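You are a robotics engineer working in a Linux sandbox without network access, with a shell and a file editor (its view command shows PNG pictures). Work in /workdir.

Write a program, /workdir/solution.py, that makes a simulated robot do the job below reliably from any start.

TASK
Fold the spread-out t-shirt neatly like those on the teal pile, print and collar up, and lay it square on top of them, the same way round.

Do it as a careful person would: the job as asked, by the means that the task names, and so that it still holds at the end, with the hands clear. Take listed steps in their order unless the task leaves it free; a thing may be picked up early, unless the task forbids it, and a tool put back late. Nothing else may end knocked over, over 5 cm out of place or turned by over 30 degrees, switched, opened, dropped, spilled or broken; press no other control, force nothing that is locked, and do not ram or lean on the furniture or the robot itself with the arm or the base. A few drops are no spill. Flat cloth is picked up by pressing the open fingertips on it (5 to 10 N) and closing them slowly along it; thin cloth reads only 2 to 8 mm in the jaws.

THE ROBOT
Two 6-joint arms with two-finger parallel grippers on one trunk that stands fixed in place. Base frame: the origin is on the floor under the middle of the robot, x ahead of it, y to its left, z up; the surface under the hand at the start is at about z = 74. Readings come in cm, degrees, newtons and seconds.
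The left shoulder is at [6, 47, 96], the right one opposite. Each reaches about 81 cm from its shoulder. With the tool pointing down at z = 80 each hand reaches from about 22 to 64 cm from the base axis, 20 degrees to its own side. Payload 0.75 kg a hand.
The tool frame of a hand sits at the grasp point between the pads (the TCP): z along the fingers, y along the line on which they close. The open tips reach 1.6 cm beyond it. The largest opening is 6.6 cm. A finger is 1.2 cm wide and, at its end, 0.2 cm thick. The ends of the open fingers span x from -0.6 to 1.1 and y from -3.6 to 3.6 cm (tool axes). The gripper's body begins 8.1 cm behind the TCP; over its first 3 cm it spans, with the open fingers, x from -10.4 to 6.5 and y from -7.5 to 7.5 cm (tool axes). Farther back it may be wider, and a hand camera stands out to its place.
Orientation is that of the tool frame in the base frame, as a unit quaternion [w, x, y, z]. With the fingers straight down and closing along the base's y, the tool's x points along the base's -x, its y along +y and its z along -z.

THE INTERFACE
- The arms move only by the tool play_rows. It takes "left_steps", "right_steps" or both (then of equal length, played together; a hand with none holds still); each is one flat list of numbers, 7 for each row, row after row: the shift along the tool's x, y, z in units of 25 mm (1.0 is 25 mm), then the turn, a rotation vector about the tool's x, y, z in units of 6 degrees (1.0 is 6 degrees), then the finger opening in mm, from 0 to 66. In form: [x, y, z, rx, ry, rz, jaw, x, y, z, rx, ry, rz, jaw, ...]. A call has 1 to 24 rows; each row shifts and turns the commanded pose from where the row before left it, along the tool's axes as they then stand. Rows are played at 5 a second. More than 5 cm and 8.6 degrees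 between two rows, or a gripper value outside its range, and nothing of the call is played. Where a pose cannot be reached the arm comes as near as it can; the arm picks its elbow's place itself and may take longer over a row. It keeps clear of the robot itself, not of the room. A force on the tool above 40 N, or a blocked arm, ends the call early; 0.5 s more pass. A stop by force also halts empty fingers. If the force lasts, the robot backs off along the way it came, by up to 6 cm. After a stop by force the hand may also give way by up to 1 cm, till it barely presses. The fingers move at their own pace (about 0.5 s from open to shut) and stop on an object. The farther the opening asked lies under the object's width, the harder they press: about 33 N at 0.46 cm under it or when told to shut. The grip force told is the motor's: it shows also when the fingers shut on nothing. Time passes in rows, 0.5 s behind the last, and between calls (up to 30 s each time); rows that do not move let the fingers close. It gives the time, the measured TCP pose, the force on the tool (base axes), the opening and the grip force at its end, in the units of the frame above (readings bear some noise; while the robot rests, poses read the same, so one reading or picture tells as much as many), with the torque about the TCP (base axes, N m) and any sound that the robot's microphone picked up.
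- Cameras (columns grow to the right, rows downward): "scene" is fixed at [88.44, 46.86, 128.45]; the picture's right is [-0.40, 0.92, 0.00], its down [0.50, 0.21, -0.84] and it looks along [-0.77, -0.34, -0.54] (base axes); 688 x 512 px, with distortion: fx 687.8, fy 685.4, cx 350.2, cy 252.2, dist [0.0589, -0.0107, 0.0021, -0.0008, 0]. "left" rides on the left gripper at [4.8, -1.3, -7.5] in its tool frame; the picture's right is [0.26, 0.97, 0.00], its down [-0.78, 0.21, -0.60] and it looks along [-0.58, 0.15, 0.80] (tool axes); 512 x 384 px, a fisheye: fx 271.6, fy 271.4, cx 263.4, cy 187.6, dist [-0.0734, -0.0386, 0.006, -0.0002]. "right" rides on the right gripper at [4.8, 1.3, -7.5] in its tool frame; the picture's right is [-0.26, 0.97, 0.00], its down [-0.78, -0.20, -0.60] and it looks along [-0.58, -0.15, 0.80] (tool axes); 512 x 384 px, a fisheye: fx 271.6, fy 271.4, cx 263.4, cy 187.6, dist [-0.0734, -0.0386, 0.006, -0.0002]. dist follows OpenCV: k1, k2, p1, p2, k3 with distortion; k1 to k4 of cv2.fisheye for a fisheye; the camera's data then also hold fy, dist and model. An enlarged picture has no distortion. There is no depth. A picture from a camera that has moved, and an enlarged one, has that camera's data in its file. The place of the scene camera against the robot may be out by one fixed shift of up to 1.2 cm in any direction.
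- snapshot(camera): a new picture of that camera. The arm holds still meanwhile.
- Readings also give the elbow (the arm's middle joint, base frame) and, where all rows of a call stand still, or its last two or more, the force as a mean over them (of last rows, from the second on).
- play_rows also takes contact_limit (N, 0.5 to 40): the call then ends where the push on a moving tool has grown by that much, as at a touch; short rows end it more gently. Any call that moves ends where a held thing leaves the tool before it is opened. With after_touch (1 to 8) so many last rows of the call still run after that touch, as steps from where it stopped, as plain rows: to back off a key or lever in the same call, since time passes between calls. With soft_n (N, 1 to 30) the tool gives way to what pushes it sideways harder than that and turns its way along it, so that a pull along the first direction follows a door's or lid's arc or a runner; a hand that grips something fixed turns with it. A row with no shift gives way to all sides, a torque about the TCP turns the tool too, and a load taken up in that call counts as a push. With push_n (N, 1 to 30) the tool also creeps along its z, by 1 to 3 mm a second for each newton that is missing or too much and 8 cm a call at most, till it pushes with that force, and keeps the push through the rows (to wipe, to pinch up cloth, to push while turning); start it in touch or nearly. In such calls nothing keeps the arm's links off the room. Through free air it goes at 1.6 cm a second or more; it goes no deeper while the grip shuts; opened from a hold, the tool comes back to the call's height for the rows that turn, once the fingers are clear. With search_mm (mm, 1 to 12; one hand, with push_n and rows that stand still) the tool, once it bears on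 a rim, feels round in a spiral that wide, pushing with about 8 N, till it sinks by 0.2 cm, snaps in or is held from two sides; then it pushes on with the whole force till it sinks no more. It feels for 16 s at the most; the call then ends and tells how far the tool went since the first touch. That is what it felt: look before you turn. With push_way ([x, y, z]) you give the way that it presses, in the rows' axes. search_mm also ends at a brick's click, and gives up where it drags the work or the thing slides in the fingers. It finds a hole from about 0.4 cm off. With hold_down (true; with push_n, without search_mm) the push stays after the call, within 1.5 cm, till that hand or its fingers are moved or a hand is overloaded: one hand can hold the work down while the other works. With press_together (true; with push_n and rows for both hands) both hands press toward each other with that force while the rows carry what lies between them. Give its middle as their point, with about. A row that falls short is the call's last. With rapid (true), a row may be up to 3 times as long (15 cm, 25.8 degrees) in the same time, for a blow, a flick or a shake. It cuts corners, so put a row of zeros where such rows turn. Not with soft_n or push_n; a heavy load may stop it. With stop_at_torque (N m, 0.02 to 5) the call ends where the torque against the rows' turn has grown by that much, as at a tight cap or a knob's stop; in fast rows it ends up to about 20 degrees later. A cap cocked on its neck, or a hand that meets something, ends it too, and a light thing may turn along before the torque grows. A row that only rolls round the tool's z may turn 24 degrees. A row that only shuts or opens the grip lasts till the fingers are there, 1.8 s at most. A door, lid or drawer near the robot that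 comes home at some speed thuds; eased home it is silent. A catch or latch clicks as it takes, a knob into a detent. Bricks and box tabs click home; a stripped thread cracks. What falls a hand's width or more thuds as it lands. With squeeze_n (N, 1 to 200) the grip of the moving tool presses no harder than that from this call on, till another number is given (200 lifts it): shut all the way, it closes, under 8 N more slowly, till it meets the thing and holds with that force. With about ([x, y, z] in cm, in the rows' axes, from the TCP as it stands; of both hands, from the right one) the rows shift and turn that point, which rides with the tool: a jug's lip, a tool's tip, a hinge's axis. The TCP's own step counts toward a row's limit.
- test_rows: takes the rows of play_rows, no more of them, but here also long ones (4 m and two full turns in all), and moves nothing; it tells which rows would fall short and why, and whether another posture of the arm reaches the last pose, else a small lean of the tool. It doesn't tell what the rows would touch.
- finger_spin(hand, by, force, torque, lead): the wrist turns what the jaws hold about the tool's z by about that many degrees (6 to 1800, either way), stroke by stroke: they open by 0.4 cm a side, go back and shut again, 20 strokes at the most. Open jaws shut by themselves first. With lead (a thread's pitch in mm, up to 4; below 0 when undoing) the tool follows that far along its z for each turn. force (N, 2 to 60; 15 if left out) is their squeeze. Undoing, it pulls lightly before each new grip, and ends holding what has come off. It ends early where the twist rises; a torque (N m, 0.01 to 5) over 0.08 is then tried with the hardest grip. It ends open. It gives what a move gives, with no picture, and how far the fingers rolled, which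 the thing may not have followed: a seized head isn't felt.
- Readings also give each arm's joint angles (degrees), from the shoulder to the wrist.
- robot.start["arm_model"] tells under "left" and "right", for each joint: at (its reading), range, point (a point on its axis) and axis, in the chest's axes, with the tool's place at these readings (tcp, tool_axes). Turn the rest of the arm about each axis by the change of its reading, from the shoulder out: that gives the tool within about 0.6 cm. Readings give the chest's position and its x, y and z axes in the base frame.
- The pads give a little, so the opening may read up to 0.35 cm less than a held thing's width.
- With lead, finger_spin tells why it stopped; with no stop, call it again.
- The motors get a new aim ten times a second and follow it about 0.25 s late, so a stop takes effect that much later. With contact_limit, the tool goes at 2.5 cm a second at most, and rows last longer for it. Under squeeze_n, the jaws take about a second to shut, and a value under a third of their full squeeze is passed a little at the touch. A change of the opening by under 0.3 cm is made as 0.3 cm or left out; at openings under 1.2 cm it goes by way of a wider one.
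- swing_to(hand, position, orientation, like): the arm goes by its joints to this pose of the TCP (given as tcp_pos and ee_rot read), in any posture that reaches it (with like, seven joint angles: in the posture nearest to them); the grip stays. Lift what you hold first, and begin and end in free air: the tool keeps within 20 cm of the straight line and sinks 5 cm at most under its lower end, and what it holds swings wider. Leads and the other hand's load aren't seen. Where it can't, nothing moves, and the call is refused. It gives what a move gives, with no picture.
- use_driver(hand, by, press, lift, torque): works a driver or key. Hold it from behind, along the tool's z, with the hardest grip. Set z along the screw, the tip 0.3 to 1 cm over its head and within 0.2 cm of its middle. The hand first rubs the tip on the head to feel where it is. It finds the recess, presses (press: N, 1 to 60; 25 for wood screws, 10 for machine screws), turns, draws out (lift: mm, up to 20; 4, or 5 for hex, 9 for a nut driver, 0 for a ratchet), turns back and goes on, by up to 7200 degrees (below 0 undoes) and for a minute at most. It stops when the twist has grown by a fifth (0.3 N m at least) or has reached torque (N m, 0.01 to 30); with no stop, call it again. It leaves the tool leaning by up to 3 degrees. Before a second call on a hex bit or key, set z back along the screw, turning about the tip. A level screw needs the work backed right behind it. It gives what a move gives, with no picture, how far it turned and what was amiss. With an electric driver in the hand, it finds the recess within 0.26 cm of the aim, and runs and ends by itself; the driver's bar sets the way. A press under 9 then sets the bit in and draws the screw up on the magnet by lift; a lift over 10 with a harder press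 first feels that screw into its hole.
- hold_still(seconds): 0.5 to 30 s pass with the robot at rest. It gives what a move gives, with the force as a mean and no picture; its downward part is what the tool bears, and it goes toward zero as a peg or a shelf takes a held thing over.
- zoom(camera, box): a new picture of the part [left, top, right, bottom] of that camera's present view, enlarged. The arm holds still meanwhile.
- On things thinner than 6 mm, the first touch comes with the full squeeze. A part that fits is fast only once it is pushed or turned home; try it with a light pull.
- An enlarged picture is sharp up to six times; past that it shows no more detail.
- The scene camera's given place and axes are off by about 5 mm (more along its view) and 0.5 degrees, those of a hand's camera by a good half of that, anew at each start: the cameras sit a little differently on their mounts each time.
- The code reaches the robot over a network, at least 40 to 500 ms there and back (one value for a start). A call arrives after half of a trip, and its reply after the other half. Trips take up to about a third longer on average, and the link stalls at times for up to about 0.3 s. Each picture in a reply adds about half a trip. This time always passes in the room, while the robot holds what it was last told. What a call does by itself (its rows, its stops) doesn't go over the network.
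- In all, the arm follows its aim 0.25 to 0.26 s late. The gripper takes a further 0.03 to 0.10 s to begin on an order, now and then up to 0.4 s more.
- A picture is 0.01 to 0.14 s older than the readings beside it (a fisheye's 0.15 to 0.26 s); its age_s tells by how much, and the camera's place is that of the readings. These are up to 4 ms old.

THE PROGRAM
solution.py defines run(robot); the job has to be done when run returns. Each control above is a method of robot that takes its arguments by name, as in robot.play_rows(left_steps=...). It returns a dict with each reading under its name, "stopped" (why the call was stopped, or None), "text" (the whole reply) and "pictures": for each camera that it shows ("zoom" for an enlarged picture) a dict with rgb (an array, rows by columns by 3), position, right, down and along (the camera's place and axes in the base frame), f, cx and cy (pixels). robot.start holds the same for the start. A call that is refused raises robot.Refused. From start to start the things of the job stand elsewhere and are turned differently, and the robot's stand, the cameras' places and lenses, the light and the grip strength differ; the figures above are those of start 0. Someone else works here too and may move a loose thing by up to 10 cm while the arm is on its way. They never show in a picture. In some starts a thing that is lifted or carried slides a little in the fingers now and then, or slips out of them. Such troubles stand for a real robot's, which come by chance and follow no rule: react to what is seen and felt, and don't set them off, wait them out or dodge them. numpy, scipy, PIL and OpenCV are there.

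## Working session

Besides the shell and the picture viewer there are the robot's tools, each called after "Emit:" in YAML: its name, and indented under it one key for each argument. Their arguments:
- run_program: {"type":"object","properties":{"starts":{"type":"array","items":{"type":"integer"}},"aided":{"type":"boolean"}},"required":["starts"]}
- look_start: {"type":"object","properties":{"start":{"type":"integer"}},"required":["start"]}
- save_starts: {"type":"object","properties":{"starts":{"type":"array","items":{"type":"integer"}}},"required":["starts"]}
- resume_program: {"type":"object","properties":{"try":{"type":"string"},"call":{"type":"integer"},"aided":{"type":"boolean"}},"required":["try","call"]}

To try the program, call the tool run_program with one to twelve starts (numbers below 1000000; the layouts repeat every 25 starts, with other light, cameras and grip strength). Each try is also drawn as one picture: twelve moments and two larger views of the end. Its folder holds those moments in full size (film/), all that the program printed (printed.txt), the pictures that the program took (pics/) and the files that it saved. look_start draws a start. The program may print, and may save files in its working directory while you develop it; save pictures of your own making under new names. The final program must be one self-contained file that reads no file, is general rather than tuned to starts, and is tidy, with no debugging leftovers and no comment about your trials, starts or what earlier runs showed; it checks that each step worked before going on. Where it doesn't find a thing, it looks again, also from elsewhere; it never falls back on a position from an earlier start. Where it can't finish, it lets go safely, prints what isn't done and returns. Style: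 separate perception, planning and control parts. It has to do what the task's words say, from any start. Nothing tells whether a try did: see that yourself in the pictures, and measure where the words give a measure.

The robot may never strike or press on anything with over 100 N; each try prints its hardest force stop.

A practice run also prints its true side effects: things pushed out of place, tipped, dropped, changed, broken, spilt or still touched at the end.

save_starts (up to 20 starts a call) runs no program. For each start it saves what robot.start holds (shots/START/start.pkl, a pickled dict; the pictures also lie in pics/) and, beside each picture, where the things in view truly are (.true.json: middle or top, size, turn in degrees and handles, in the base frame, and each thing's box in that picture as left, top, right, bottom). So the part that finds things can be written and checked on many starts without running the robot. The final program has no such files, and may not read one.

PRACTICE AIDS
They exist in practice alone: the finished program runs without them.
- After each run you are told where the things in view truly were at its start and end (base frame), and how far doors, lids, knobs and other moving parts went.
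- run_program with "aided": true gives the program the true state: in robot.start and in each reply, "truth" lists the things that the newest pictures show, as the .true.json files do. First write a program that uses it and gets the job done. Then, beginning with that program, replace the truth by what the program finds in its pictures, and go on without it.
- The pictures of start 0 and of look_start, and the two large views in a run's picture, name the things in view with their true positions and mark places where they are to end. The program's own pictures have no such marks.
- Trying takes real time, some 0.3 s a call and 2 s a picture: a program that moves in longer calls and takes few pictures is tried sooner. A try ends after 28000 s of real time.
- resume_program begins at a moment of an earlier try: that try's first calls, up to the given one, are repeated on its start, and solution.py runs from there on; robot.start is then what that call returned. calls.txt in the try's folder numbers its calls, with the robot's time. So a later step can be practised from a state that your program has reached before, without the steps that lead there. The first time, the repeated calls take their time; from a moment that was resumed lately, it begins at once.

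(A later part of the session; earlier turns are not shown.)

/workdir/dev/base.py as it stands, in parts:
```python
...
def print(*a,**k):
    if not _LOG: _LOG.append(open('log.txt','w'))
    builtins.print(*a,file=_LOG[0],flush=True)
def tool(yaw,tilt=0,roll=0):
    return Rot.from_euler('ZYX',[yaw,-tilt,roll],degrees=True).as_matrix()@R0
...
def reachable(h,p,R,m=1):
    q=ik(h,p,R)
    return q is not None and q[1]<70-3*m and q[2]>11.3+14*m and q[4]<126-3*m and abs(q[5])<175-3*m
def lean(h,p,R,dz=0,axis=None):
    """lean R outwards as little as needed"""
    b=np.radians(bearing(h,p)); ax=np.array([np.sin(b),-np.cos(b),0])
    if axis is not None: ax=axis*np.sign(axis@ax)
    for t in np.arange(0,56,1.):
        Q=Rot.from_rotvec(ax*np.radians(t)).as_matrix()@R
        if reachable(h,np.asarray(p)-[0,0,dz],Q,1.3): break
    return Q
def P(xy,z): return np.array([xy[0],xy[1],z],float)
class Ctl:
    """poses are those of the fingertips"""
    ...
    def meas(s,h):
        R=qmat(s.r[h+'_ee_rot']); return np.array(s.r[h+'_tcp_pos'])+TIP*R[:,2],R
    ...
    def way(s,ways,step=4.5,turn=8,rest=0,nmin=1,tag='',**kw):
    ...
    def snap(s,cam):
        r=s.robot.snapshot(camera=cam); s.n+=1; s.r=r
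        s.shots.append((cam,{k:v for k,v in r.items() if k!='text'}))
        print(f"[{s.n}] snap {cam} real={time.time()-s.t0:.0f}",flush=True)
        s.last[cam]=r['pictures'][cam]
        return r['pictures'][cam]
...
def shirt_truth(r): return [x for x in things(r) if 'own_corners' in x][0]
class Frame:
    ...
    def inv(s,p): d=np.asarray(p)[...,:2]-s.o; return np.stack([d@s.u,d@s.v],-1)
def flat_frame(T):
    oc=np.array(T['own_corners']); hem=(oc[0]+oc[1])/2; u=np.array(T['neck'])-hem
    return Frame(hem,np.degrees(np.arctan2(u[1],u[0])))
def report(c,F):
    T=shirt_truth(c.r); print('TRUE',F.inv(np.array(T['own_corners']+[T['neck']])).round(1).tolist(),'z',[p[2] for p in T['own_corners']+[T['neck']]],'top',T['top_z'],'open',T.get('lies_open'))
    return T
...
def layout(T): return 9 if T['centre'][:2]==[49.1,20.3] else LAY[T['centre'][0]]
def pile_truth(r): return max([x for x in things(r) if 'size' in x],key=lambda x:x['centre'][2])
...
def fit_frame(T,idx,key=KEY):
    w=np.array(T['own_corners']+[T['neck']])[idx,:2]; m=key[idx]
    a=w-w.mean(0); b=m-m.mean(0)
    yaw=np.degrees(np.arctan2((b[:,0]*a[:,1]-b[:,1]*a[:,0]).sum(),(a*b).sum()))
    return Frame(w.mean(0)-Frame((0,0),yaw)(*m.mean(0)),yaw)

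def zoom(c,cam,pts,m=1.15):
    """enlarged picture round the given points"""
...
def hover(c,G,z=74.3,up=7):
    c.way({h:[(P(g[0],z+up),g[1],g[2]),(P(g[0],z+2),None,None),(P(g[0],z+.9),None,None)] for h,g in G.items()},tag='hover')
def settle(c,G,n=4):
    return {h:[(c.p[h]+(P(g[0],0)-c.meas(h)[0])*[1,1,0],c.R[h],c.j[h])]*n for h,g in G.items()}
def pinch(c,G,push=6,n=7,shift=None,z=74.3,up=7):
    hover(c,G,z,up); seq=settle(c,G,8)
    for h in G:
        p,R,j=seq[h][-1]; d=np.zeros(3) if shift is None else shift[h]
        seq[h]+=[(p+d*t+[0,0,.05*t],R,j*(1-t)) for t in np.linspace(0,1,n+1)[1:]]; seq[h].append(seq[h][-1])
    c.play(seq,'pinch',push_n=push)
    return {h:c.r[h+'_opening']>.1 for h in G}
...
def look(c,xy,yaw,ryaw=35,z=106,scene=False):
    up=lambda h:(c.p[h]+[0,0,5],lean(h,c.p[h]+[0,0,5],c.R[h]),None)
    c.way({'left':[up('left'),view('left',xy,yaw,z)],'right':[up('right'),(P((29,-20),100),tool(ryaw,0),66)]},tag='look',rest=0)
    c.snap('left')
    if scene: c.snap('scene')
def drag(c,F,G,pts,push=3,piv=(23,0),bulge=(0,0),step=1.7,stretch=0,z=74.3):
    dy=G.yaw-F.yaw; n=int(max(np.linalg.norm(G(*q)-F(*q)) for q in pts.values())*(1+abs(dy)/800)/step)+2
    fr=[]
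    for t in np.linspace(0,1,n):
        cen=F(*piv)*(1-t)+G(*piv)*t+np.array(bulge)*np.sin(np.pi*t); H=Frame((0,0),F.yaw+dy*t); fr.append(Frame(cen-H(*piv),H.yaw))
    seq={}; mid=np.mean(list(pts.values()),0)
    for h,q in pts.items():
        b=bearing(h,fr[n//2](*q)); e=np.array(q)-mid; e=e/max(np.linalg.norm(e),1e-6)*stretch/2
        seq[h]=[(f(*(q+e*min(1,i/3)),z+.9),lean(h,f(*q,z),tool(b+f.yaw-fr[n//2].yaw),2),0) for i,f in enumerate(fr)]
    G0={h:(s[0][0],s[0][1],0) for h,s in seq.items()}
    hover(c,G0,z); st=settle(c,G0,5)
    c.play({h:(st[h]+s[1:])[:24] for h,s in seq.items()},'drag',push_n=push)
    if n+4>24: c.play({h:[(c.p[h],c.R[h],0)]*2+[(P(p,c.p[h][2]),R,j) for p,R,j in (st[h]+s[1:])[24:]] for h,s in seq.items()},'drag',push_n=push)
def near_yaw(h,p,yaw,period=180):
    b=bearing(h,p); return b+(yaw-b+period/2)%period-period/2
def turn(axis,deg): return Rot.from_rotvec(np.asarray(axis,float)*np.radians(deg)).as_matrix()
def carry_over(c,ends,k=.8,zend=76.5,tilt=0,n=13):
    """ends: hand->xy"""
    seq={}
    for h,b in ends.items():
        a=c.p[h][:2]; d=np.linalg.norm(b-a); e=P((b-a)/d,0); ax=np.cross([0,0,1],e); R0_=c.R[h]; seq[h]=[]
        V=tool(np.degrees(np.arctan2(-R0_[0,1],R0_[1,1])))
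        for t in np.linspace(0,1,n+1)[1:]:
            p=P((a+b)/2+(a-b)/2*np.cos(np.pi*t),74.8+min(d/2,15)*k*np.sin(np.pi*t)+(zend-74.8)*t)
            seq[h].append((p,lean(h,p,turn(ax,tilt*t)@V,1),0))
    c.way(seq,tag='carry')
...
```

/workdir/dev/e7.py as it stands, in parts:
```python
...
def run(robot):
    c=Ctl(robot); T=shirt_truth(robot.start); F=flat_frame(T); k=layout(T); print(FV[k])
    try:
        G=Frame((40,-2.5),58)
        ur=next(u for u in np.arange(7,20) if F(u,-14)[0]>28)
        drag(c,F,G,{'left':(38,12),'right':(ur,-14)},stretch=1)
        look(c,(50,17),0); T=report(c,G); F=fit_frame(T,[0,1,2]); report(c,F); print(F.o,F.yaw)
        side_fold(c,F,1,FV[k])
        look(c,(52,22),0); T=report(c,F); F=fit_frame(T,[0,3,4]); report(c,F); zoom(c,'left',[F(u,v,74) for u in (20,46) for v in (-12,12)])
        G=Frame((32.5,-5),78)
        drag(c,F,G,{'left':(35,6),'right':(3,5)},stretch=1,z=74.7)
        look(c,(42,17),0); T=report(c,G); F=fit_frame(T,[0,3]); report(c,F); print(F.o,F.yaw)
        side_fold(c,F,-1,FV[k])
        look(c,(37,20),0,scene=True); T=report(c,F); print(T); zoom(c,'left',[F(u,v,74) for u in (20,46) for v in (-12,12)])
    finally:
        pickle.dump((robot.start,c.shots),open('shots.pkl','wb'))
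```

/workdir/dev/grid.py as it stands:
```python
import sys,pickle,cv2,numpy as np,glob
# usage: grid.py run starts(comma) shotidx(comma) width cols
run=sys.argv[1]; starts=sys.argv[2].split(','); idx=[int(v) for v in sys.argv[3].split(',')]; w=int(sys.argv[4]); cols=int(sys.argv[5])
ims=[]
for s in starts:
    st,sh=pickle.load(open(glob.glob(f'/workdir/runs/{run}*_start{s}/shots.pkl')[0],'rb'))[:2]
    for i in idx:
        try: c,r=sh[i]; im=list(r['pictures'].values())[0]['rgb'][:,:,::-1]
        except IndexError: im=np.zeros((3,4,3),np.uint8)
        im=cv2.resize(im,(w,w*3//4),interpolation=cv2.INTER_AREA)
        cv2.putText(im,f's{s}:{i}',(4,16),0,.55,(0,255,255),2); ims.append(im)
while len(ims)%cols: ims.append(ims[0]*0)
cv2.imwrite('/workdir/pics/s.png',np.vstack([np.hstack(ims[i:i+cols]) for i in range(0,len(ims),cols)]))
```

```bash
cd /workdir; python3 - <<'E'
s=open('/workdir/dev/base.py').read()
i=s.index('def carry_over(')
s=s[:i]
s=s.replace("seq=settle(c,G,8)","seq=settle(c,G,6)").replace("P(g[0],z+.9),None,None)] for h,g in G.items()},tag='hover')","P(g[0],z+.7),None,None)] for h,g in G.items()},tag='hover')").replace("z+.9),lean","z+.7),lean")
s+='''def upright(R): return tool(np.degrees(np.arctan2(-R[0,1],R[1,1])))
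def carry_over(c,ends,H,zend=76.5,tilt=0,n=12):
    seq={}
    for h,b in ends.items():
        a=c.p[h][:2]; d=np.linalg.norm(b-a); e=P((b-a)/d,0); ax=np.cross([0,0,1],e); seq[h]=[]
        V=upright(c.R[h])
        for t in np.linspace(0,1,n+1)[1:]:
            p=P((a+b)/2+(a-b)/2*np.cos(np.pi*t),74.8+H[h]*np.sin(np.pi*t)+(zend-74.8)*t)
            seq[h].append((p,lean(h,p,turn(ax,tilt*t)@V,1),0))
    c.way(seq,tag='carry')
def lay(c,ends,dirn,z,jaw=25,sweep=5):
    err={h:(c.meas(h)[0]-c.p[h]) for h in ends}; W={}
    for h,b in ends.items():
        e=err[h]*[1,1,.7]; p=P(b,z[h])-e; q=P(b+dirn*sweep[h],z[h])-e
        V=c.R[h]
        W[h]=[(p,lean(h,p,V),0),(p+P(dirn*.25,0),None,jaw)]+[(p+(q-p)*t,lean(h,p+(q-p)*t,V),jaw) for t in (.15,.4,.7,1)]
    c.way(W,tag='lay')
def side_fold(c,F,sg,var,z0,vf=9.6):
    op,ins,keep,zl,zr,swr=var; jaw=25
    edge={'right':(2.2,16.65),'left':(32.3,25.0)}
    g={h:(u,sg*(v-ins)) for h,(u,v) in edge.items()}
    Rg={}
    for h,q in g.items():
        R=tool(near_yaw(h,F(*q),F.yaw)); Rg[h]=lean(h,F(q[0],q[1],74),R,1,axis=R[:,1])
        if not reachable(h,F(q[0],q[1],73),Rg[h]) or Rg[h][2,2]>-.93: Rg[h]=lean(h,F(q[0],q[1],74),R,1)
    ok=pinch(c,{h:(F(*q),Rg[h],op) for h,q in g.items()},6,shift={h:P(-sg*F.v*keep*op/20,0) for h in g})
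    report(c,F)
    s=op/20*(1-keep)*.9
    ends={h:F(q[0],sg*(2*vf-(abs(q[1])-op/20)+s)) for h,q in g.items()}
    carry_over(c,ends,{h:.4*np.linalg.norm(ends[h]-F(*g[h])) for h in g},zend=z0+3.5)
    lay(c,ends,-sg*F.v,{'left':z0+zl,'right':z0+zr},jaw,{'left':6,'right':swr})
def strip_frame(T,F):
    cs=np.array(T['corners'])[:,:2]; o=np.argsort(F.inv(cs)[:,0]); a=cs[o[:2]].mean(0); b=cs[o[2:]].mean(0)
    return Frame(a,np.degrees(np.arctan2(*(b-a)[::-1])))
def half_fold(c,F,T,var):
    op,ins,H,over,zr=var; un,vn=F.inv(np.array(T['neck'])); q=(un-ins,0); h='left'
    pinch(c,{h:(F(*q),tool(near_yaw(h,F(*q),F.yaw-90)),op)},6,shift={h:P(-F.u*.5*op/20,0)},z=74.5)
    report(c,F)
    ends={h:F(ins+op/20+op/40+over,0)}
    carry_over(c,ends,{h:H},zend=zr+1.5,n=18)
    lay(c,ends,-F.u,{h:zr},25,{h:6})
def transfer(c,T,F,pile,var):
    op,ins,push,L=var; h='right'; un,vn=F.inv(np.array(T['neck'])); q=(max(un,0)+ins,0)
    R=tool(F.yaw-90); R=lean(h,F(q[0],0,74),R,1)
    c.way({'left':[((35,35,100),tool(0),66)]})
    pinch(c,{h:(F(*q),R,op)},push,z=75.5)
    c.snap('right'); report(c,F)
    a=c.p[h].copy(); seq=[]
    for t in np.linspace(0,1,9)[1:]:
        p=a+P(F.u*8*(1-np.cos(t*np.pi/2)),(L+8)*np.sin(t*np.pi/2)*t**.3); seq.append((p,lean(h,p,upright(R)),0))
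    G=Frame(pile['centre'],pile['yaw']+90); top=pile['foot_top_z'][1]
    Rf=tool(G.yaw+90)
    seq.append((G(-10.5,0,top+L+3),Rf,0))
    c.way({h:seq},step=3,tag='lift'); c.snap('scene'); report(c,G)
    seq=[]
    for t in np.linspace(0,1,13)[1:]:
        p=G(-11.45+L*np.sin(t*np.pi/2),0,top+2.5+(L-1.5)*np.cos(t*np.pi/2)); seq.append((p,Rf,0))
    c.way({h:seq},tag='down'); report(c,G)
    lay(c,{h:seq[-1][0][:2]},G.u,{h:top+2.5},40,{h:4})
    c.way({h:[(c.p[h]+[0,0,6],None,None),(G(-5,0,104),tool(0),66)]}); c.snap('right'); zoom(c,'right',[G(u,v,78) for u in (-16,16) for v in (-14,14)]); c.snap('scene')
    T=report(c,G); print(T); print(G.inv(np.array(T['corners'])).round(1))
'''
open('/workdir/dev/base.py','w').write(s)
E
cat > dev/e9.py <<'E'
# op, inset, keep, z left, z right, sweep right
FV={0:(40,1,.3,2.2,2.2,5),1:(40,1,.5,2.2,2.2,5),2:(40,1,.3,1.8,1.8,4),3:(45,1,.3,2.2,2.6,5),4:(40,1.3,.3,2.2,1.8,5),5:(40,1,.7,2.2,2.2,5)}
# op, ins, H, over, z
HV={0:(40,1,10,0,78),1:(60,2,10,0,78),2:(40,1,16,0,78),3:(60,2,16,0,78),4:(50,1.5,7,0,78),5:(50,1.5,13,0,78)}
TV={0:(50,1,6,20),1:(66,1.5,6,19),2:(50,1,9,20),3:(66,1,9,19),4:(40,.5,6,20),5:(66,2,6,19)}
def run(robot):
    c=Ctl(robot); T=shirt_truth(robot.start); F=flat_frame(T); k=layout(T)%6; print(FV[k],HV[k],TV[k]); pile=pile_truth(robot.start)
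    try:
        G=Frame((39.5,-4),62)
        ur=next(u for u in np.arange(7,20) if F(u,-14)[0]>25)
        drag(c,F,G,{'left':(38,12),'right':(ur,-14)},stretch=1)
        look(c,(50,17),0); T=report(c,G); F=fit_frame(T,[0,1,2]); report(c,F); print(F.o,F.yaw)
        side_fold(c,F,1,FV[k],74.3)
        look(c,(50,20),0); T=report(c,F); F=fit_frame(T,[0,3,4]); report(c,F); zoom(c,'left',[F(u,v,74) for u in (0,46) for v in (-12,12)])
        G=Frame((30.5,-5.5),84)
        drag(c,F,G,{'left':(35,5),'right':(3,4)},stretch=1,z=74.7)
        look(c,(40,17),0); T=report(c,G); F=fit_frame(T,[0,3]); report(c,F); print(F.o,F.yaw)
        side_fold(c,F,-1,FV[k],75.0)
        look(c,(35,18),0,scene=True); T=report(c,F); print(T); F=strip_frame(T,F); print(F.inv(np.array(T['corners'])).round(1)); zoom(c,'left',[F(u,v,74) for u in (0,46) for v in (-12,12)])
        half_fold(c,F,T,HV[k])
        look(c,(35,8),0,scene=True); T=report(c,F); print(T); print(F.inv(np.array(T['corners'])).round(1)); zoom(c,'left',[F(u,v,74) for u in (-3,28) for v in (-12,12)])
        transfer(c,T,F,pile,TV[k])
    finally:
        pickle.dump((robot.start,c.shots),open('shots.pkl','wb'))
E
cat dev/base.py dev/e9.py > solution.py; python3 -c "import solution"
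```

```text
(no output)
```

Emit:
run_program:
  starts: [0,1,2,3,4,5]
  aided: true

```text
start 0: the program ran to its end; ended at 94 s after 43 calls; force stops 0; side effects: none; picture: runs/011_start0/film.png
truly, at the start (base frame, cm): spread teal t-shirt middle [47.7, 17.6, 74.2], its own corners (two of the hem, then the upper outer ends) [[27.3, -2.3, 74.2], [22.4, 30.6, 74.2], [55.3, 44.2, 74.3], [62.8, -5.7, 74.3]], the middle of its top edge [67.8, 20.6, 74.2], 100% lying open; folded teal t-shirt middle [38.1, -22.5, 77.1], turned -89.0 degrees; folded teal t-shirt middle [38.0, -23.3, 75.0], turned -91.0 degrees
truly, at the end (base frame, cm): spread teal t-shirt middle [35.3, 17.8, 74.8], its own corners (two of the hem, then the upper outer ends) [[34.9, -5.1, 75.6], [30.0, -4.6, 75.8], [41.7, 27.3, 76.0], [28.0, 27.7, 77.4]], the middle of its top edge [38.1, 38.0, 74.2], 47% lying open; folded teal t-shirt middle [38.1, -22.5, 77.1], turned -89.0 degrees; folded teal t-shirt middle [38.0, -23.3, 75.0], turned -91.0 degrees

start 1: the program ran to its end; ended at 97 s after 44 calls; force stops 0; side effects: ts tee is still touched; picture: runs/011_start1/film.png
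truly, at the start (base frame, cm): spread teal t-shirt middle [44.8, 14.3, 74.2], its own corners (two of the hem, then the upper outer ends) [[22.1, -2.9, 74.2], [21.2, 30.4, 74.2], [55.6, 39.8, 74.3], [57.0, -10.6, 74.3]], the middle of its top edge [65.1, 14.8, 74.2], 100% lying open; folded teal t-shirt middle [33.1, -27.5, 77.1], turned -89.0 degrees; folded teal t-shirt middle [33.0, -28.3, 75.0], turned -91.0 degrees
truly, at the end (base frame, cm): spread teal t-shirt middle [33.6, -25.3, 79.3], its own corners (two of the hem, then the upper outer ends) [[29.8, -15.5, 74.2], [19.0, -17.7, 74.1], [40.7, -22.2, 79.2], [34.8, -30.7, 78.2]], the middle of its top edge [42.9, -33.7, 80.0], 27% lying open; folded teal t-shirt middle [33.1, -27.5, 77.1], turned -89.0 degrees; folded teal t-shirt middle [33.0, -28.3, 75.0], turned -91.0 degrees

start 2: the program ran to its end; ended at 96 s after 44 calls; force stops 0; side effects: none; picture: runs/011_start2/film.png
truly, at the start (base frame, cm): spread teal t-shirt middle [49.1, 15.5, 74.2], its own corners (two of the hem, then the upper outer ends) [[29.5, -5.2, 74.2], [23.2, 27.5, 74.2], [55.7, 42.4, 74.3], [65.1, -7.1, 74.3]], the middle of its top edge [69.0, 19.3, 74.2], 100% lying open; folded teal t-shirt middle [33.1, -27.5, 77.1], turned -89.0 degrees; folded teal t-shirt middle [33.0, -28.3, 75.0], turned -91.0 degrees
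truly, at the end (base frame, cm): spread teal t-shirt middle [29.5, -21.4, 78.7], its own corners (two of the hem, then the upper outer ends) [[35.5, -12.3, 75.1], [29.4, -13.4, 75.4], [26.1, -26.4, 80.4], [24.7, -25.5, 78.3]], the middle of its top edge [43.9, -27.9, 78.7], 32% lying open; folded teal t-shirt middle [33.1, -27.5, 77.1], turned -89.0 degrees; folded teal t-shirt middle [33.0, -28.3, 75.0], turned -91.0 degrees

start 3: the program ran to its end; ended at 85 s after 43 calls; force stops 2, the hardest at 40 N; side effects: none; picture: runs/011_start3/film.png
truly, at the start (base frame, cm): spread teal t-shirt middle [41.2, 14.2, 74.2], its own corners (two of the hem, then the upper outer ends) [[17.9, -2.3, 74.2], [18.2, 31.0, 74.2], [52.9, 39.3, 74.3], [52.5, -11.1, 74.3]], the middle of its top edge [61.5, 14.1, 74.2], 100% lying open; folded teal t-shirt middle [33.1, -27.5, 77.1], turned -89.0 degrees; folded teal t-shirt middle [33.0, -28.3, 75.0], turned -91.0 degrees
truly, at the end (base frame, cm): spread teal t-shirt middle [31.6, 17.7, 74.5], its own corners (two of the hem, then the upper outer ends) [[34.6, -6.5, 75.8], [15.8, -2.8, 74.2], [13.2, 32.8, 73.0], [27.5, 27.3, 76.1]], the middle of its top edge [38.9, 37.1, 74.2], 75% lying open; folded teal t-shirt middle [33.1, -27.5, 77.1], turned -89.0 degrees; folded teal t-shirt middle [33.0, -28.3, 75.0], turned -91.0 degrees

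start 4: the program ran to its end; ended at 98 s after 44 calls; force stops 0; side effects: none; picture: runs/011_start4/film.png
truly, at the start (base frame, cm): spread teal t-shirt middle [49.2, 20.3, 74.2], its own corners (two of the hem, then the upper outer ends) [[29.4, -0.2, 74.2], [23.5, 32.6, 74.2], [56.0, 47.2, 74.3], [65.0, -2.5, 74.3]], the middle of its top edge [69.2, 23.9, 74.2], 100% lying open; folded teal t-shirt middle [38.1, -22.5, 77.1], turned -89.0 degrees; folded teal t-shirt middle [38.0, -23.3, 75.0], turned -91.0 degrees
truly, at the end (base frame, cm): spread teal t-shirt middle [34.8, -18.8, 79.0], its own corners (two of the hem, then the upper outer ends) [[32.9, -12.7, 75.2], [26.3, -15.0, 75.3], [40.6, -22.9, 78.8], [33.3, -24.2, 78.2]], the middle of its top edge [46.4, -23.6, 79.3], 26% lying open; folded teal t-shirt middle [38.1, -22.5, 77.1], turned -89.0 degrees; folded teal t-shirt middle [38.0, -23.3, 75.0], turned -91.0 degrees

start 5: the program ran to its end; ended at 92 s after 43 calls; force stops 0; side effects: none; picture: runs/011_start5/film.png
truly, at the start (base frame, cm): spread teal t-shirt middle [44.2, 15.2, 74.2], its own corners (two of the hem, then the upper outer ends) [[20.1, 0.0, 74.2], [22.1, 33.2, 74.2], [57.2, 39.6, 74.3], [54.1, -10.7, 74.3]], the middle of its top edge [64.5, 13.9, 74.2], 100% lying open; folded teal t-shirt middle [33.1, -27.5, 77.1], turned -89.0 degrees; folded teal t-shirt middle [33.0, -28.3, 75.0], turned -91.0 degrees
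truly, at the end (base frame, cm): spread teal t-shirt middle [35.2, 17.0, 74.7], its own corners (two of the hem, then the upper outer ends) [[34.8, -5.8, 75.9], [30.4, -5.1, 75.3], [42.0, 26.7, 75.9], [28.2, 27.7, 76.9]], the middle of its top edge [37.4, 37.2, 74.2], 48% lying open; folded teal t-shirt middle [33.1, -27.5, 77.1], turned -89.0 degrees; folded teal t-shirt middle [33.0, -28.3, 75.0], turned -91.0 degrees
```

```bash
cd /workdir; python3 - <<'E'
import pickle
for s in range(6):
    st,sh=pickle.load(open(f'runs/011_start{s}/shots.pkl','rb')); print([c for c,r in sh])
E
python3 dev/grid.py 011 0,1,2,3,4,5 2,6,9,13 400 4
```

```text
['left', 'left', 'zoom', 'left', 'left', 'scene', 'zoom', 'left', 'scene', 'zoom', 'right', 'scene', 'right', 'zoom', 'scene']
['left', 'left', 'zoom', 'left', 'left', 'scene', 'zoom', 'left', 'scene', 'zoom', 'right', 'scene', 'right', 'zoom', 'scene']
['left', 'left', 'zoom', 'left', 'left', 'scene', 'zoom', 'left', 'scene', 'zoom', 'right', 'scene', 'right', 'zoom', 'scene']
['left', 'left', 'zoom', 'left', 'left', 'scene', 'zoom', 'left', 'scene', 'zoom', 'right', 'scene', 'right', 'zoom', 'scene']
['left', 'left', 'zoom', 'left', 'left', 'scene', 'zoom', 'left', 'scene', 'zoom', 'right', 'scene', 'right', 'zoom', 'scene']
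['left', 'left', 'zoom', 'left', 'left', 'scene', 'zoom', 'left', 'scene', 'zoom', 'right', 'scene', 'right', 'zoom', 'scene']
```

View /workdir/pics/s.png

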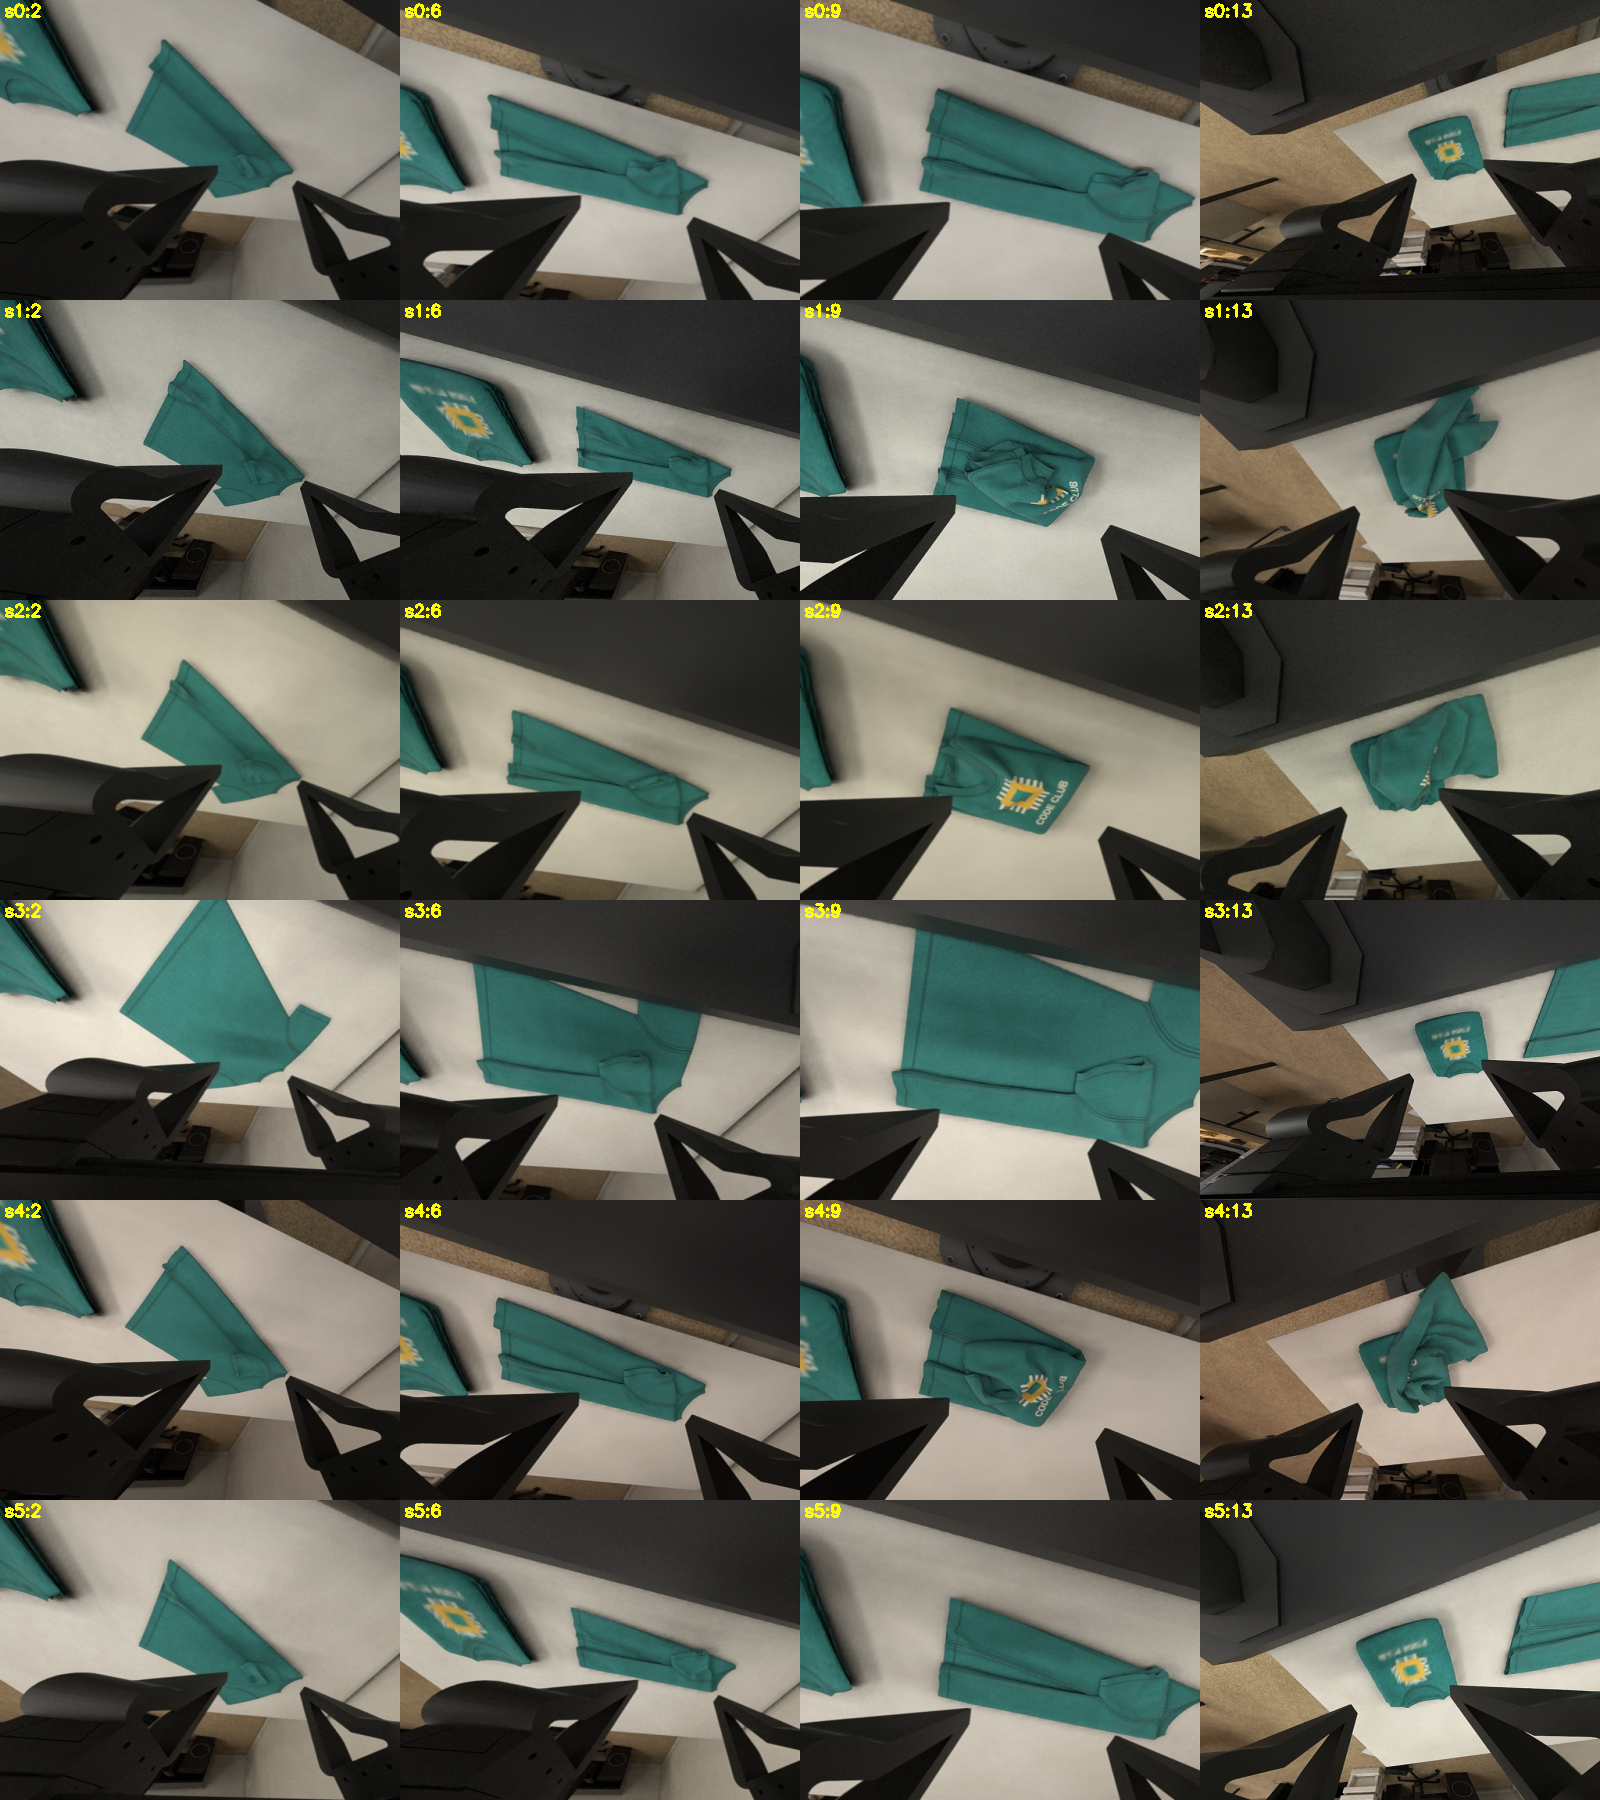

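```bash
cd /workdir; sed -n '14,34p' runs/011_start3/log.txt | cut -c1-200; for s in 0 5 2; do echo == $s; tail -n 62 runs/011_start$s/log.txt | grep -vE "snap|^\{" | head -32 | cut -c1-170; done; python3 dev/grid.py 011 2 5,6,8,9,10,11 530 3
```

```text
[4] snap left real=57
TRUE [[-5.3, -7.6], [3.0, 24.7], [38.4, 24.4], [26.2, -24.2], [40.8, -1.8]] z [74.2, 74.2, 74.2, 74.2, 74.2] top 74.8 open 1.0
TRUE [[0.0, -16.6], [0.1, 16.7], [34.5, 25.1], [34.7, -25.0], [43.2, 0.4]] z [74.2, 74.2, 74.2, 74.2, 74.2] top 74.8 open 1.0
[31.37854935 -1.01643682] 47.67734766457631
[5 t=13.9 real=60] hover 
    r p=[21.5 10.8 79.7] dp=[ 0.2 -0.4  4.7] dR=[-0.3 -0.6 -0. ] F=[-1.8, -6.8, 0.8] op=4.4 g=0.1 q=[76, 58, 0, 41, -3, 75, 29]
    l p=[36.1 38.8 79.2] dp=[ 0.7 -0.2  4.2] dR=[-0.1 -0.7 -0. ] F=[1.6, -0.1, 1.4] op=4.4 g=0.1 q=[15, 11, 0, 129, 0, 38, 62]
    >> right hand out of reach, approached as far as the arm can: row 10 (row 10: the arm would meet the robot's body; short by 0.5 cm and 0.0 degrees)
    >> stops so far: 1, the hardest at 40 N
[6 t=17.4 real=63] pinch 
    r p=[22.  11.  76.6] dp=[ 0.2  0.3 -3.1] dR=[ 0.   0.  -0.2] F=[1.7, 6.2, -0.4] op=0.0 g=25.4 q=[75, 62, 0, 40, -3, 72, 28]
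    l p=[35.3 39.  76.7] dp=[-0.5  0.4 -2.6] dR=[0.  0.5 0.2] F=[-1.3, 0.0, 1.2] op=0.0 g=26.0 q=[15, 15, 0, 131, 0, 33, 63]
    >> stops so far: 1, the hardest at 40 N
TRUE [[0.0, -16.6], [0.1, 16.7], [34.5, 25.1], [34.7, -25.0], [43.2, 0.4]] z [74.2, 74.2, 74.2, 74.2, 74.2] top 74.8 open 1.0
[7 t=20.4 real=66] carry 
    r p=[27.5  5.3 77.1] dp=[ 0.  -0.2 -0.7] dR=[-0.5  0.5  0.2] F=[2.4, 6.9, -1.4] op=0.0 g=25.5 q=[67, 56, 0, 51, 0, 73, 19]
    l p=[54.  22.1 77.6] dp=[ 0.   0.  -0.2] dR=[0.6 0.6 0.1] F=[-5.4, 3.2, -0.1] op=0.0 g=25.7 q=[27, 49, 0, 63, 0, 68, 75]
    >> stops so far: 1, the hardest at 40 N
[8 t=22.3 real=68] lay 
    r p=[31.3  1.9 76.4] dp=[ 0.1 -0.4 -1. ] dR=[-0.8  0.7  0.2] F=[3.1, 6.1, -1.2] op=2.52 g=0.0 q=[62, 53, 0, 58, 0, 68, 14]
    l p=[58.6 18.3 76.3] dp=[ 0.2  0.3 -0.4] dR=[0.5 0.3 0.2] F=[-7.5, 5.1, 0.7] op=2.52 g=0.1 q=[28, 67, 0, 30, 0, 81, 76]
== 0
    l p=[26.9 27.5 76.7] dp=[-0.1  0.4 -0.2] dR=[0.7 1.1 0.2] F=[3.1, -1.9, -2.0] op=2.55 g=0.1 q=[42, 14, 0, 133, 0, 33, -53]
[20 t=55.4 real=386] look 
    l p=[ 28.7  18.2 105.9] dp=[-0.1  0.2 -0.1] dR=[ 0.6  0.6 -0.2] F=[-1.8, 3.0, -1.7] op=6.61 g=0.0 q=[51, 2, 0, 84, 0, 94, 51]
    r p=[ 28.9 -19.9  99.3] dp=[-0.1  0.1 -0.7] dR=[-0.4  0.4  0.3] F=[2.4, 3.9, 0.6] op=6.61 g=0.0 q=[49, 0, 0, 99, 0, 80, 14]
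TRUE [[-0.3, -3.9], [-0.4, 1.0], [32.4, -6.9], [31.7, 6.9], [42.8, -2.6]] z [75.8, 75.8, 76.0, 77.4, 74.2] top 77.5 open 0.46
[[44.1 -6.2]
 [43.1  6.2]
 [-0.   8.4]
 [ 0.  -8.4]]
[24 t=59.0 real=395] hover 
    l p=[37.1 35.7 75.5] dp=[-0.1  0.   0.3] dR=[-0.1  0.2  0.4] F=[1.9, -0.8, 1.5] op=3.95 g=0.1 q=[19, 21, 0, 124, 0, 34, 14]
[25 t=62.5 real=422] pinch 
    l p=[37.  35.2 74.2] dp=[-0.3  0.6 -1. ] dR=[0.4 0.4 0.2] F=[-3.5, 2.8, 10.4] op=0.0 g=26.0 q=[20, 23, 0, 124, 0, 32, 15]
TRUE [[0.9, -1.8], [0.9, 3.1], [33.9, -5.3], [32.9, 8.4], [44.1, -0.6]] z [75.6, 75.8, 76.0, 77.4, 74.2] top 77.4 open 0.47
[26 t=66.8 real=457] carry 
    l p=[33.1 -1.6 78.8] dp=[-0.3  0.2 -0.7] dR=[ 0.9  0.5 -0.3] F=[-3.6, 6.2, 1.9] op=0.0 g=26.0 q=[60, 52, 0, 54, 0, 73, 54]
[27 t=68.7 real=459] lay 
    l p=[33.  -8.1 77.8] dp=[-0.1  0.  -0.7] dR=[ 1.   0.4 -0.2] F=[0.5, -0.6, 1.5] op=2.48 g=0.0 q=[63, 67, 0, 28, 0, 80, 57]
[28 t=71.2 real=462] look 
    l p=[ 28.6   7.5 104.7] dp=[-0.1 -0.5 -1.3] dR=[ 0.8  0.2 -0.6] F=[2.3, -5.6, 2.0] op=6.61 g=0.1 q=[60, 20, 0, 60, 0, 99, 59]
    r p=[ 28.8 -20.2 100. ] dp=[-0.2 -0.2 -0. ] dR=[-0.3  0.   0.1] F=[1.1, 1.8, 0.8] op=6.61 g=0.1 q=[49, 0, 0, 99, 0, 81, 14]
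TRUE [[0.9, -1.8], [0.9, 3.1], [33.9, -5.3], [32.9, 8.4], [44.1, -0.6]] z [75.6, 75.8, 76.0, 77.4, 74.2] top 77.4 open 0.47
[[45.6 -6. ]
 [44.3  6.5]
 [ 1.5  8.8]
 [ 1.1 -8.1]]
[32 t=74.2 real=469]  
    l p=[35.  34.7 99.6] dp=[ 0.  -0.3 -0.4] dR=[ 0.2  0.8 -0.3] F=[3.7, -0.7, 0.5] op=6.61 g=0.0 q=[22, -6, 0, 107, 0, 80, 22]
[33 t=77.6 real=475] hover 
    r p=[34.8 19.7 87.3] dp=[ -2.8 -19.4  11.1] dR=[-19.    0.2  11.8] F=[-0.9, -2.1, 1.8] op=5.39 g=0.1 q=[64, 69, 0, 13, 8, 61, 54]
    >> right hand out of reach, approached as far as the arm can: row 10 (row 10: joint 2 at its end (1 is at the shoulder); short by 2.4 cm and 2.0 degrees)
[34 t=79.0 real=477] pinch 
== 5
    l p=[26.4 27.  77. ] dp=[-0.2  0.2 -0. ] dR=[0.7 0.8 0.2] F=[2.6, -3.1, -2.6] op=2.55 g=0.1 q=[44, 13, 0, 133, 0, 33, -50]
[20 t=52.7 real=374] look 
    l p=[ 28.4  18.2 105.5] dp=[-0.4  0.2 -0.5] dR=[ 0.6  0.2 -0.3] F=[-1.5, 2.8, -2.6] op=6.55 g=0.1 q=[52, 1, 0, 86, 0, 92, 51]
    r p=[ 28.8 -19.6  99.5] dp=[-0.2  0.4 -0.5] dR=[-0.6  0.4  0.2] F=[2.6, 2.8, 0.5] op=6.6 g=0.1 q=[50, 0, 0, 98, 0, 81, 15]
TRUE [[-0.2, -3.4], [-0.1, 1.0], [32.7, -7.3], [32.4, 6.3], [42.8, -1.9]] z [75.9, 75.3, 76.0, 77.0, 74.2] top 77.0 open 0.48
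[[43.1 -6.3]
 [44.4  6.3]
 [-0.2  8.6]
 [ 0.2 -8.6]]
[24 t=56.5 real=382] hover 
    l p=[38.  34.5 75.5] dp=[-0.  -0.3  0.3] dR=[-0.1  0.  -0.2] F=[0.6, -0.6, 2.4] op=4.97 g=0.0 q=[21, 22, 0, 122, 0, 35, 13]
[25 t=60.0 real=412] pinch 
    l p=[37.7 34.  74.4] dp=[-0.2  0.1 -0.8] dR=[ 0.   0.3 -0. ] F=[-2.1, 2.5, 5.4] op=0.0 g=23.1 q=[22, 24, 0, 122, 0, 34, 14]
TRUE [[0.7, -2.0], [0.9, 2.3], [34.0, -4.9], [33.2, 8.8], [43.6, 0.9]] z [75.9, 75.3, 75.8, 76.9, 74.2] top 76.9 open 0.47
[26 t=64.4 real=434] carry 
    l p=[33.  -0.6 78.7] dp=[-0.2  0.4 -0.8] dR=[1.2 0.2 0.1] F=[-2.3, 3.5, 1.1] op=0.0 g=22.9 q=[60, 50, 0, 59, 0, 71, 53]
[27 t=66.4 real=436] lay 
    l p=[32.6 -7.2 77.5] dp=[-0.1  0.2 -1.1] dR=[ 1.4  0.1 -0.2] F=[-3.7, 7.3, 1.2] op=2.5 g=0.0 q=[64, 66, 0, 30, 0, 81, 56]
[28 t=69.0 real=440] look 
    l p=[ 28.8   7.3 104.7] dp=[ 0.1 -0.7 -1.3] dR=[ 1.6  0.5 -0.5] F=[1.8, -3.7, -0.4] op=6.6 g=0.0 q=[60, 22, 0, 58, 0, 100, 59]
    r p=[ 28.7 -20.   99.8] dp=[-0.3 -0.  -0.2] dR=[-0.9  0.4 -0.1] F=[1.5, 2.0, 0.8] op=6.6 g=0.1 q=[50, 0, 0, 98, 0, 82, 15]
TRUE [[0.7, -2.1], [0.9, 2.3], [33.9, -5.0], [33.1, 8.8], [43.7, 1.0]] z [75.9, 75.3, 75.9, 76.9, 74.2] top 76.9 open 0.48
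[[44.  -6.2]
 [45.2  6.3]
 [ 0.7  8.7]
 [ 0.9 -8.4]]
[32 t=72.2 real=447]  
    l p=[35.2 34.4 99.3] dp=[ 0.2 -0.6 -0.7] dR=[ 0.6  0.6 -0. ] F=[2.0, -0.9, 0.3] op=6.6 g=0.1 q=[23, -6, 0, 107, 0, 80, 23]
[33 t=75.2 real=450] hover 
    r p=[35.2 19.  87.8] dp=[ -3.5 -20.1  11.6] dR=[-20.1   0.6  13. ] F=[-2.3, -3.7, 0.3] op=6.6 g=0.0 q=[63, 67, 0, 15, 8, 61, 54]
    >> right hand out of reach, approached as far as the arm can: row 10 (row 10: joint 2 at its end (1 is at the shoulder); short by 3.5 cm and 4.0 degrees)
[34 t=76.1 real=452] pinch 
== 2
    r p=[34.4 -3.8 76. ] dp=[-0.3 -0.6 -2. ] dR=[-1.8  1.1  0.2] F=[3.2, 4.7, -1.7] op=2.52 g=0.1 q=[56, 47, 0, 71, 0, 63, -28]
    l p=[26.8 27.5 76.4] dp=[-0.3  0.3 -0.2] dR=[0.9 1.1 0.1] F=[2.7, -0.7, -1.7] op=2.52 g=0.0 q=[43, 14, 0, 133, 0, 33, -52]
[20 t=51.5 real=385] look 
    l p=[ 28.6  18.3 105.8] dp=[-0.1  0.3 -0.2] dR=[ 0.7  0.9 -0.1] F=[-2.4, 2.8, -2.0] op=6.6 g=0.1 q=[51, 2, 0, 85, 0, 94, 51]
    r p=[ 29.  -19.8  99. ] dp=[ 0.   0.2 -1. ] dR=[-0.8  0.6  0.3] F=[2.6, 3.4, 0.1] op=6.6 g=0.1 q=[49, 1, 0, 99, 0, 80, 14]
TRUE [[-0.4, -6.1], [0.3, 0.7], [32.1, -7.2], [33.3, 4.8], [43.1, -2.7]] z [75.2, 75.8, 76.1, 76.6, 74.2] top 77.4 open 0.48
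[[44.2 -6.2]
 [43.2  6.2]
 [ 0.2  8.9]
 [-0.2 -8.9]]
[24 t=54.7 real=393] hover 
    l p=[37.5 36.  75.3] dp=[-0.  -0.1  0.1] dR=[-0.1  0.5  0. ] F=[0.7, -1.5, 1.9] op=4.0 g=0.0 q=[19, 21, 0, 124, 0, 34, 13]
[25 t=58.1 real=422] pinch 
    l p=[37.4 35.4 74.1] dp=[-0.1  0.2 -1.1] dR=[-0.2  0.5 -0.1] F=[-3.5, 2.8, 14.9] op=0.26 g=6.3 q=[20, 23, 0, 124, 0, 32, 14]
TRUE [[0.2, -3.9], [1.0, 2.9], [32.9, -5.3], [33.9, 6.7], [41.1, -0.5]] z [75.2, 75.8, 76.1, 76.7, 74.1] top 77.4 open 0.47
[26 t=62.4 real=533] carry 
    l p=[33.5 -1.3 78.5] dp=[-0.3  0.3 -1. ] dR=[ 1.2  0.4 -0.1] F=[-2.7, 4.7, 1.1] op=0.26 g=6.2 q=[60, 52, 0, 55, 0, 73, 54]
[27 t=64.2 real=555] lay 
    l p=[33.2 -7.7 77.4] dp=[-0.3  0.2 -1.3] dR=[1.6 0.3 0.1] F=[-2.1, 5.0, -0.3] op=2.47 g=0.1 q=[63, 67, 0, 28, 0, 80, 58]
[28 t=66.6 real=559] look 
    l p=[ 28.8   7.3 104.4] dp=[ 0.  -0.7 -1.6] dR=[ 1.   0.3 -0.3] F=[3.6, -4.7, 2.3] op=6.58 g=0.0 q=[60, 21, 0, 60, 0, 99, 59]
    r p=[ 28.9 -20.   99.5] dp=[-0.1 -0.  -0.5] dR=[-0.6  0.4  0.2] F=[0.9, 2.2, 1.2] op=6.6 g=0.0 q=[49, 0, 0, 99, 0, 81, 14]
TRUE [[0.2, -3.8], [1.0, 2.9], [13.7, -5.8], [15.2, 6.3], [3.4, -0.4]] z [75.2, 75.8, 75.3, 75.0, 75.6] top 79.3 open 0.26
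[[21.8 -8.2]
 [22.2  8.2]
 [ 1.2  9.1]
 [ 0.6 -8.8]]
[32 t=69.0 real=565]  
    l p=[35.  34.6 99.3] dp=[ 0.  -0.4 -0.7] dR=[0.6 1.  0.3] F=[2.9, -1.3, 1.4] op=6.58 g=0.1 q=[23, -6, 0, 107, 0, 80, 23]
[33 t=71.4 real=573] hover 
    r p=[33.6 -1.5 75.8] dp=[-0.2 -0.2 -0.4] dR=[-0.3  0.1 -0.1] F=[-0.9, 1.0, 0.9] op=4.99 g=0.0 q=[58, 49, 0, 67, 0, 63, 64]
[34 t=80.6 real=666] pinch 
```

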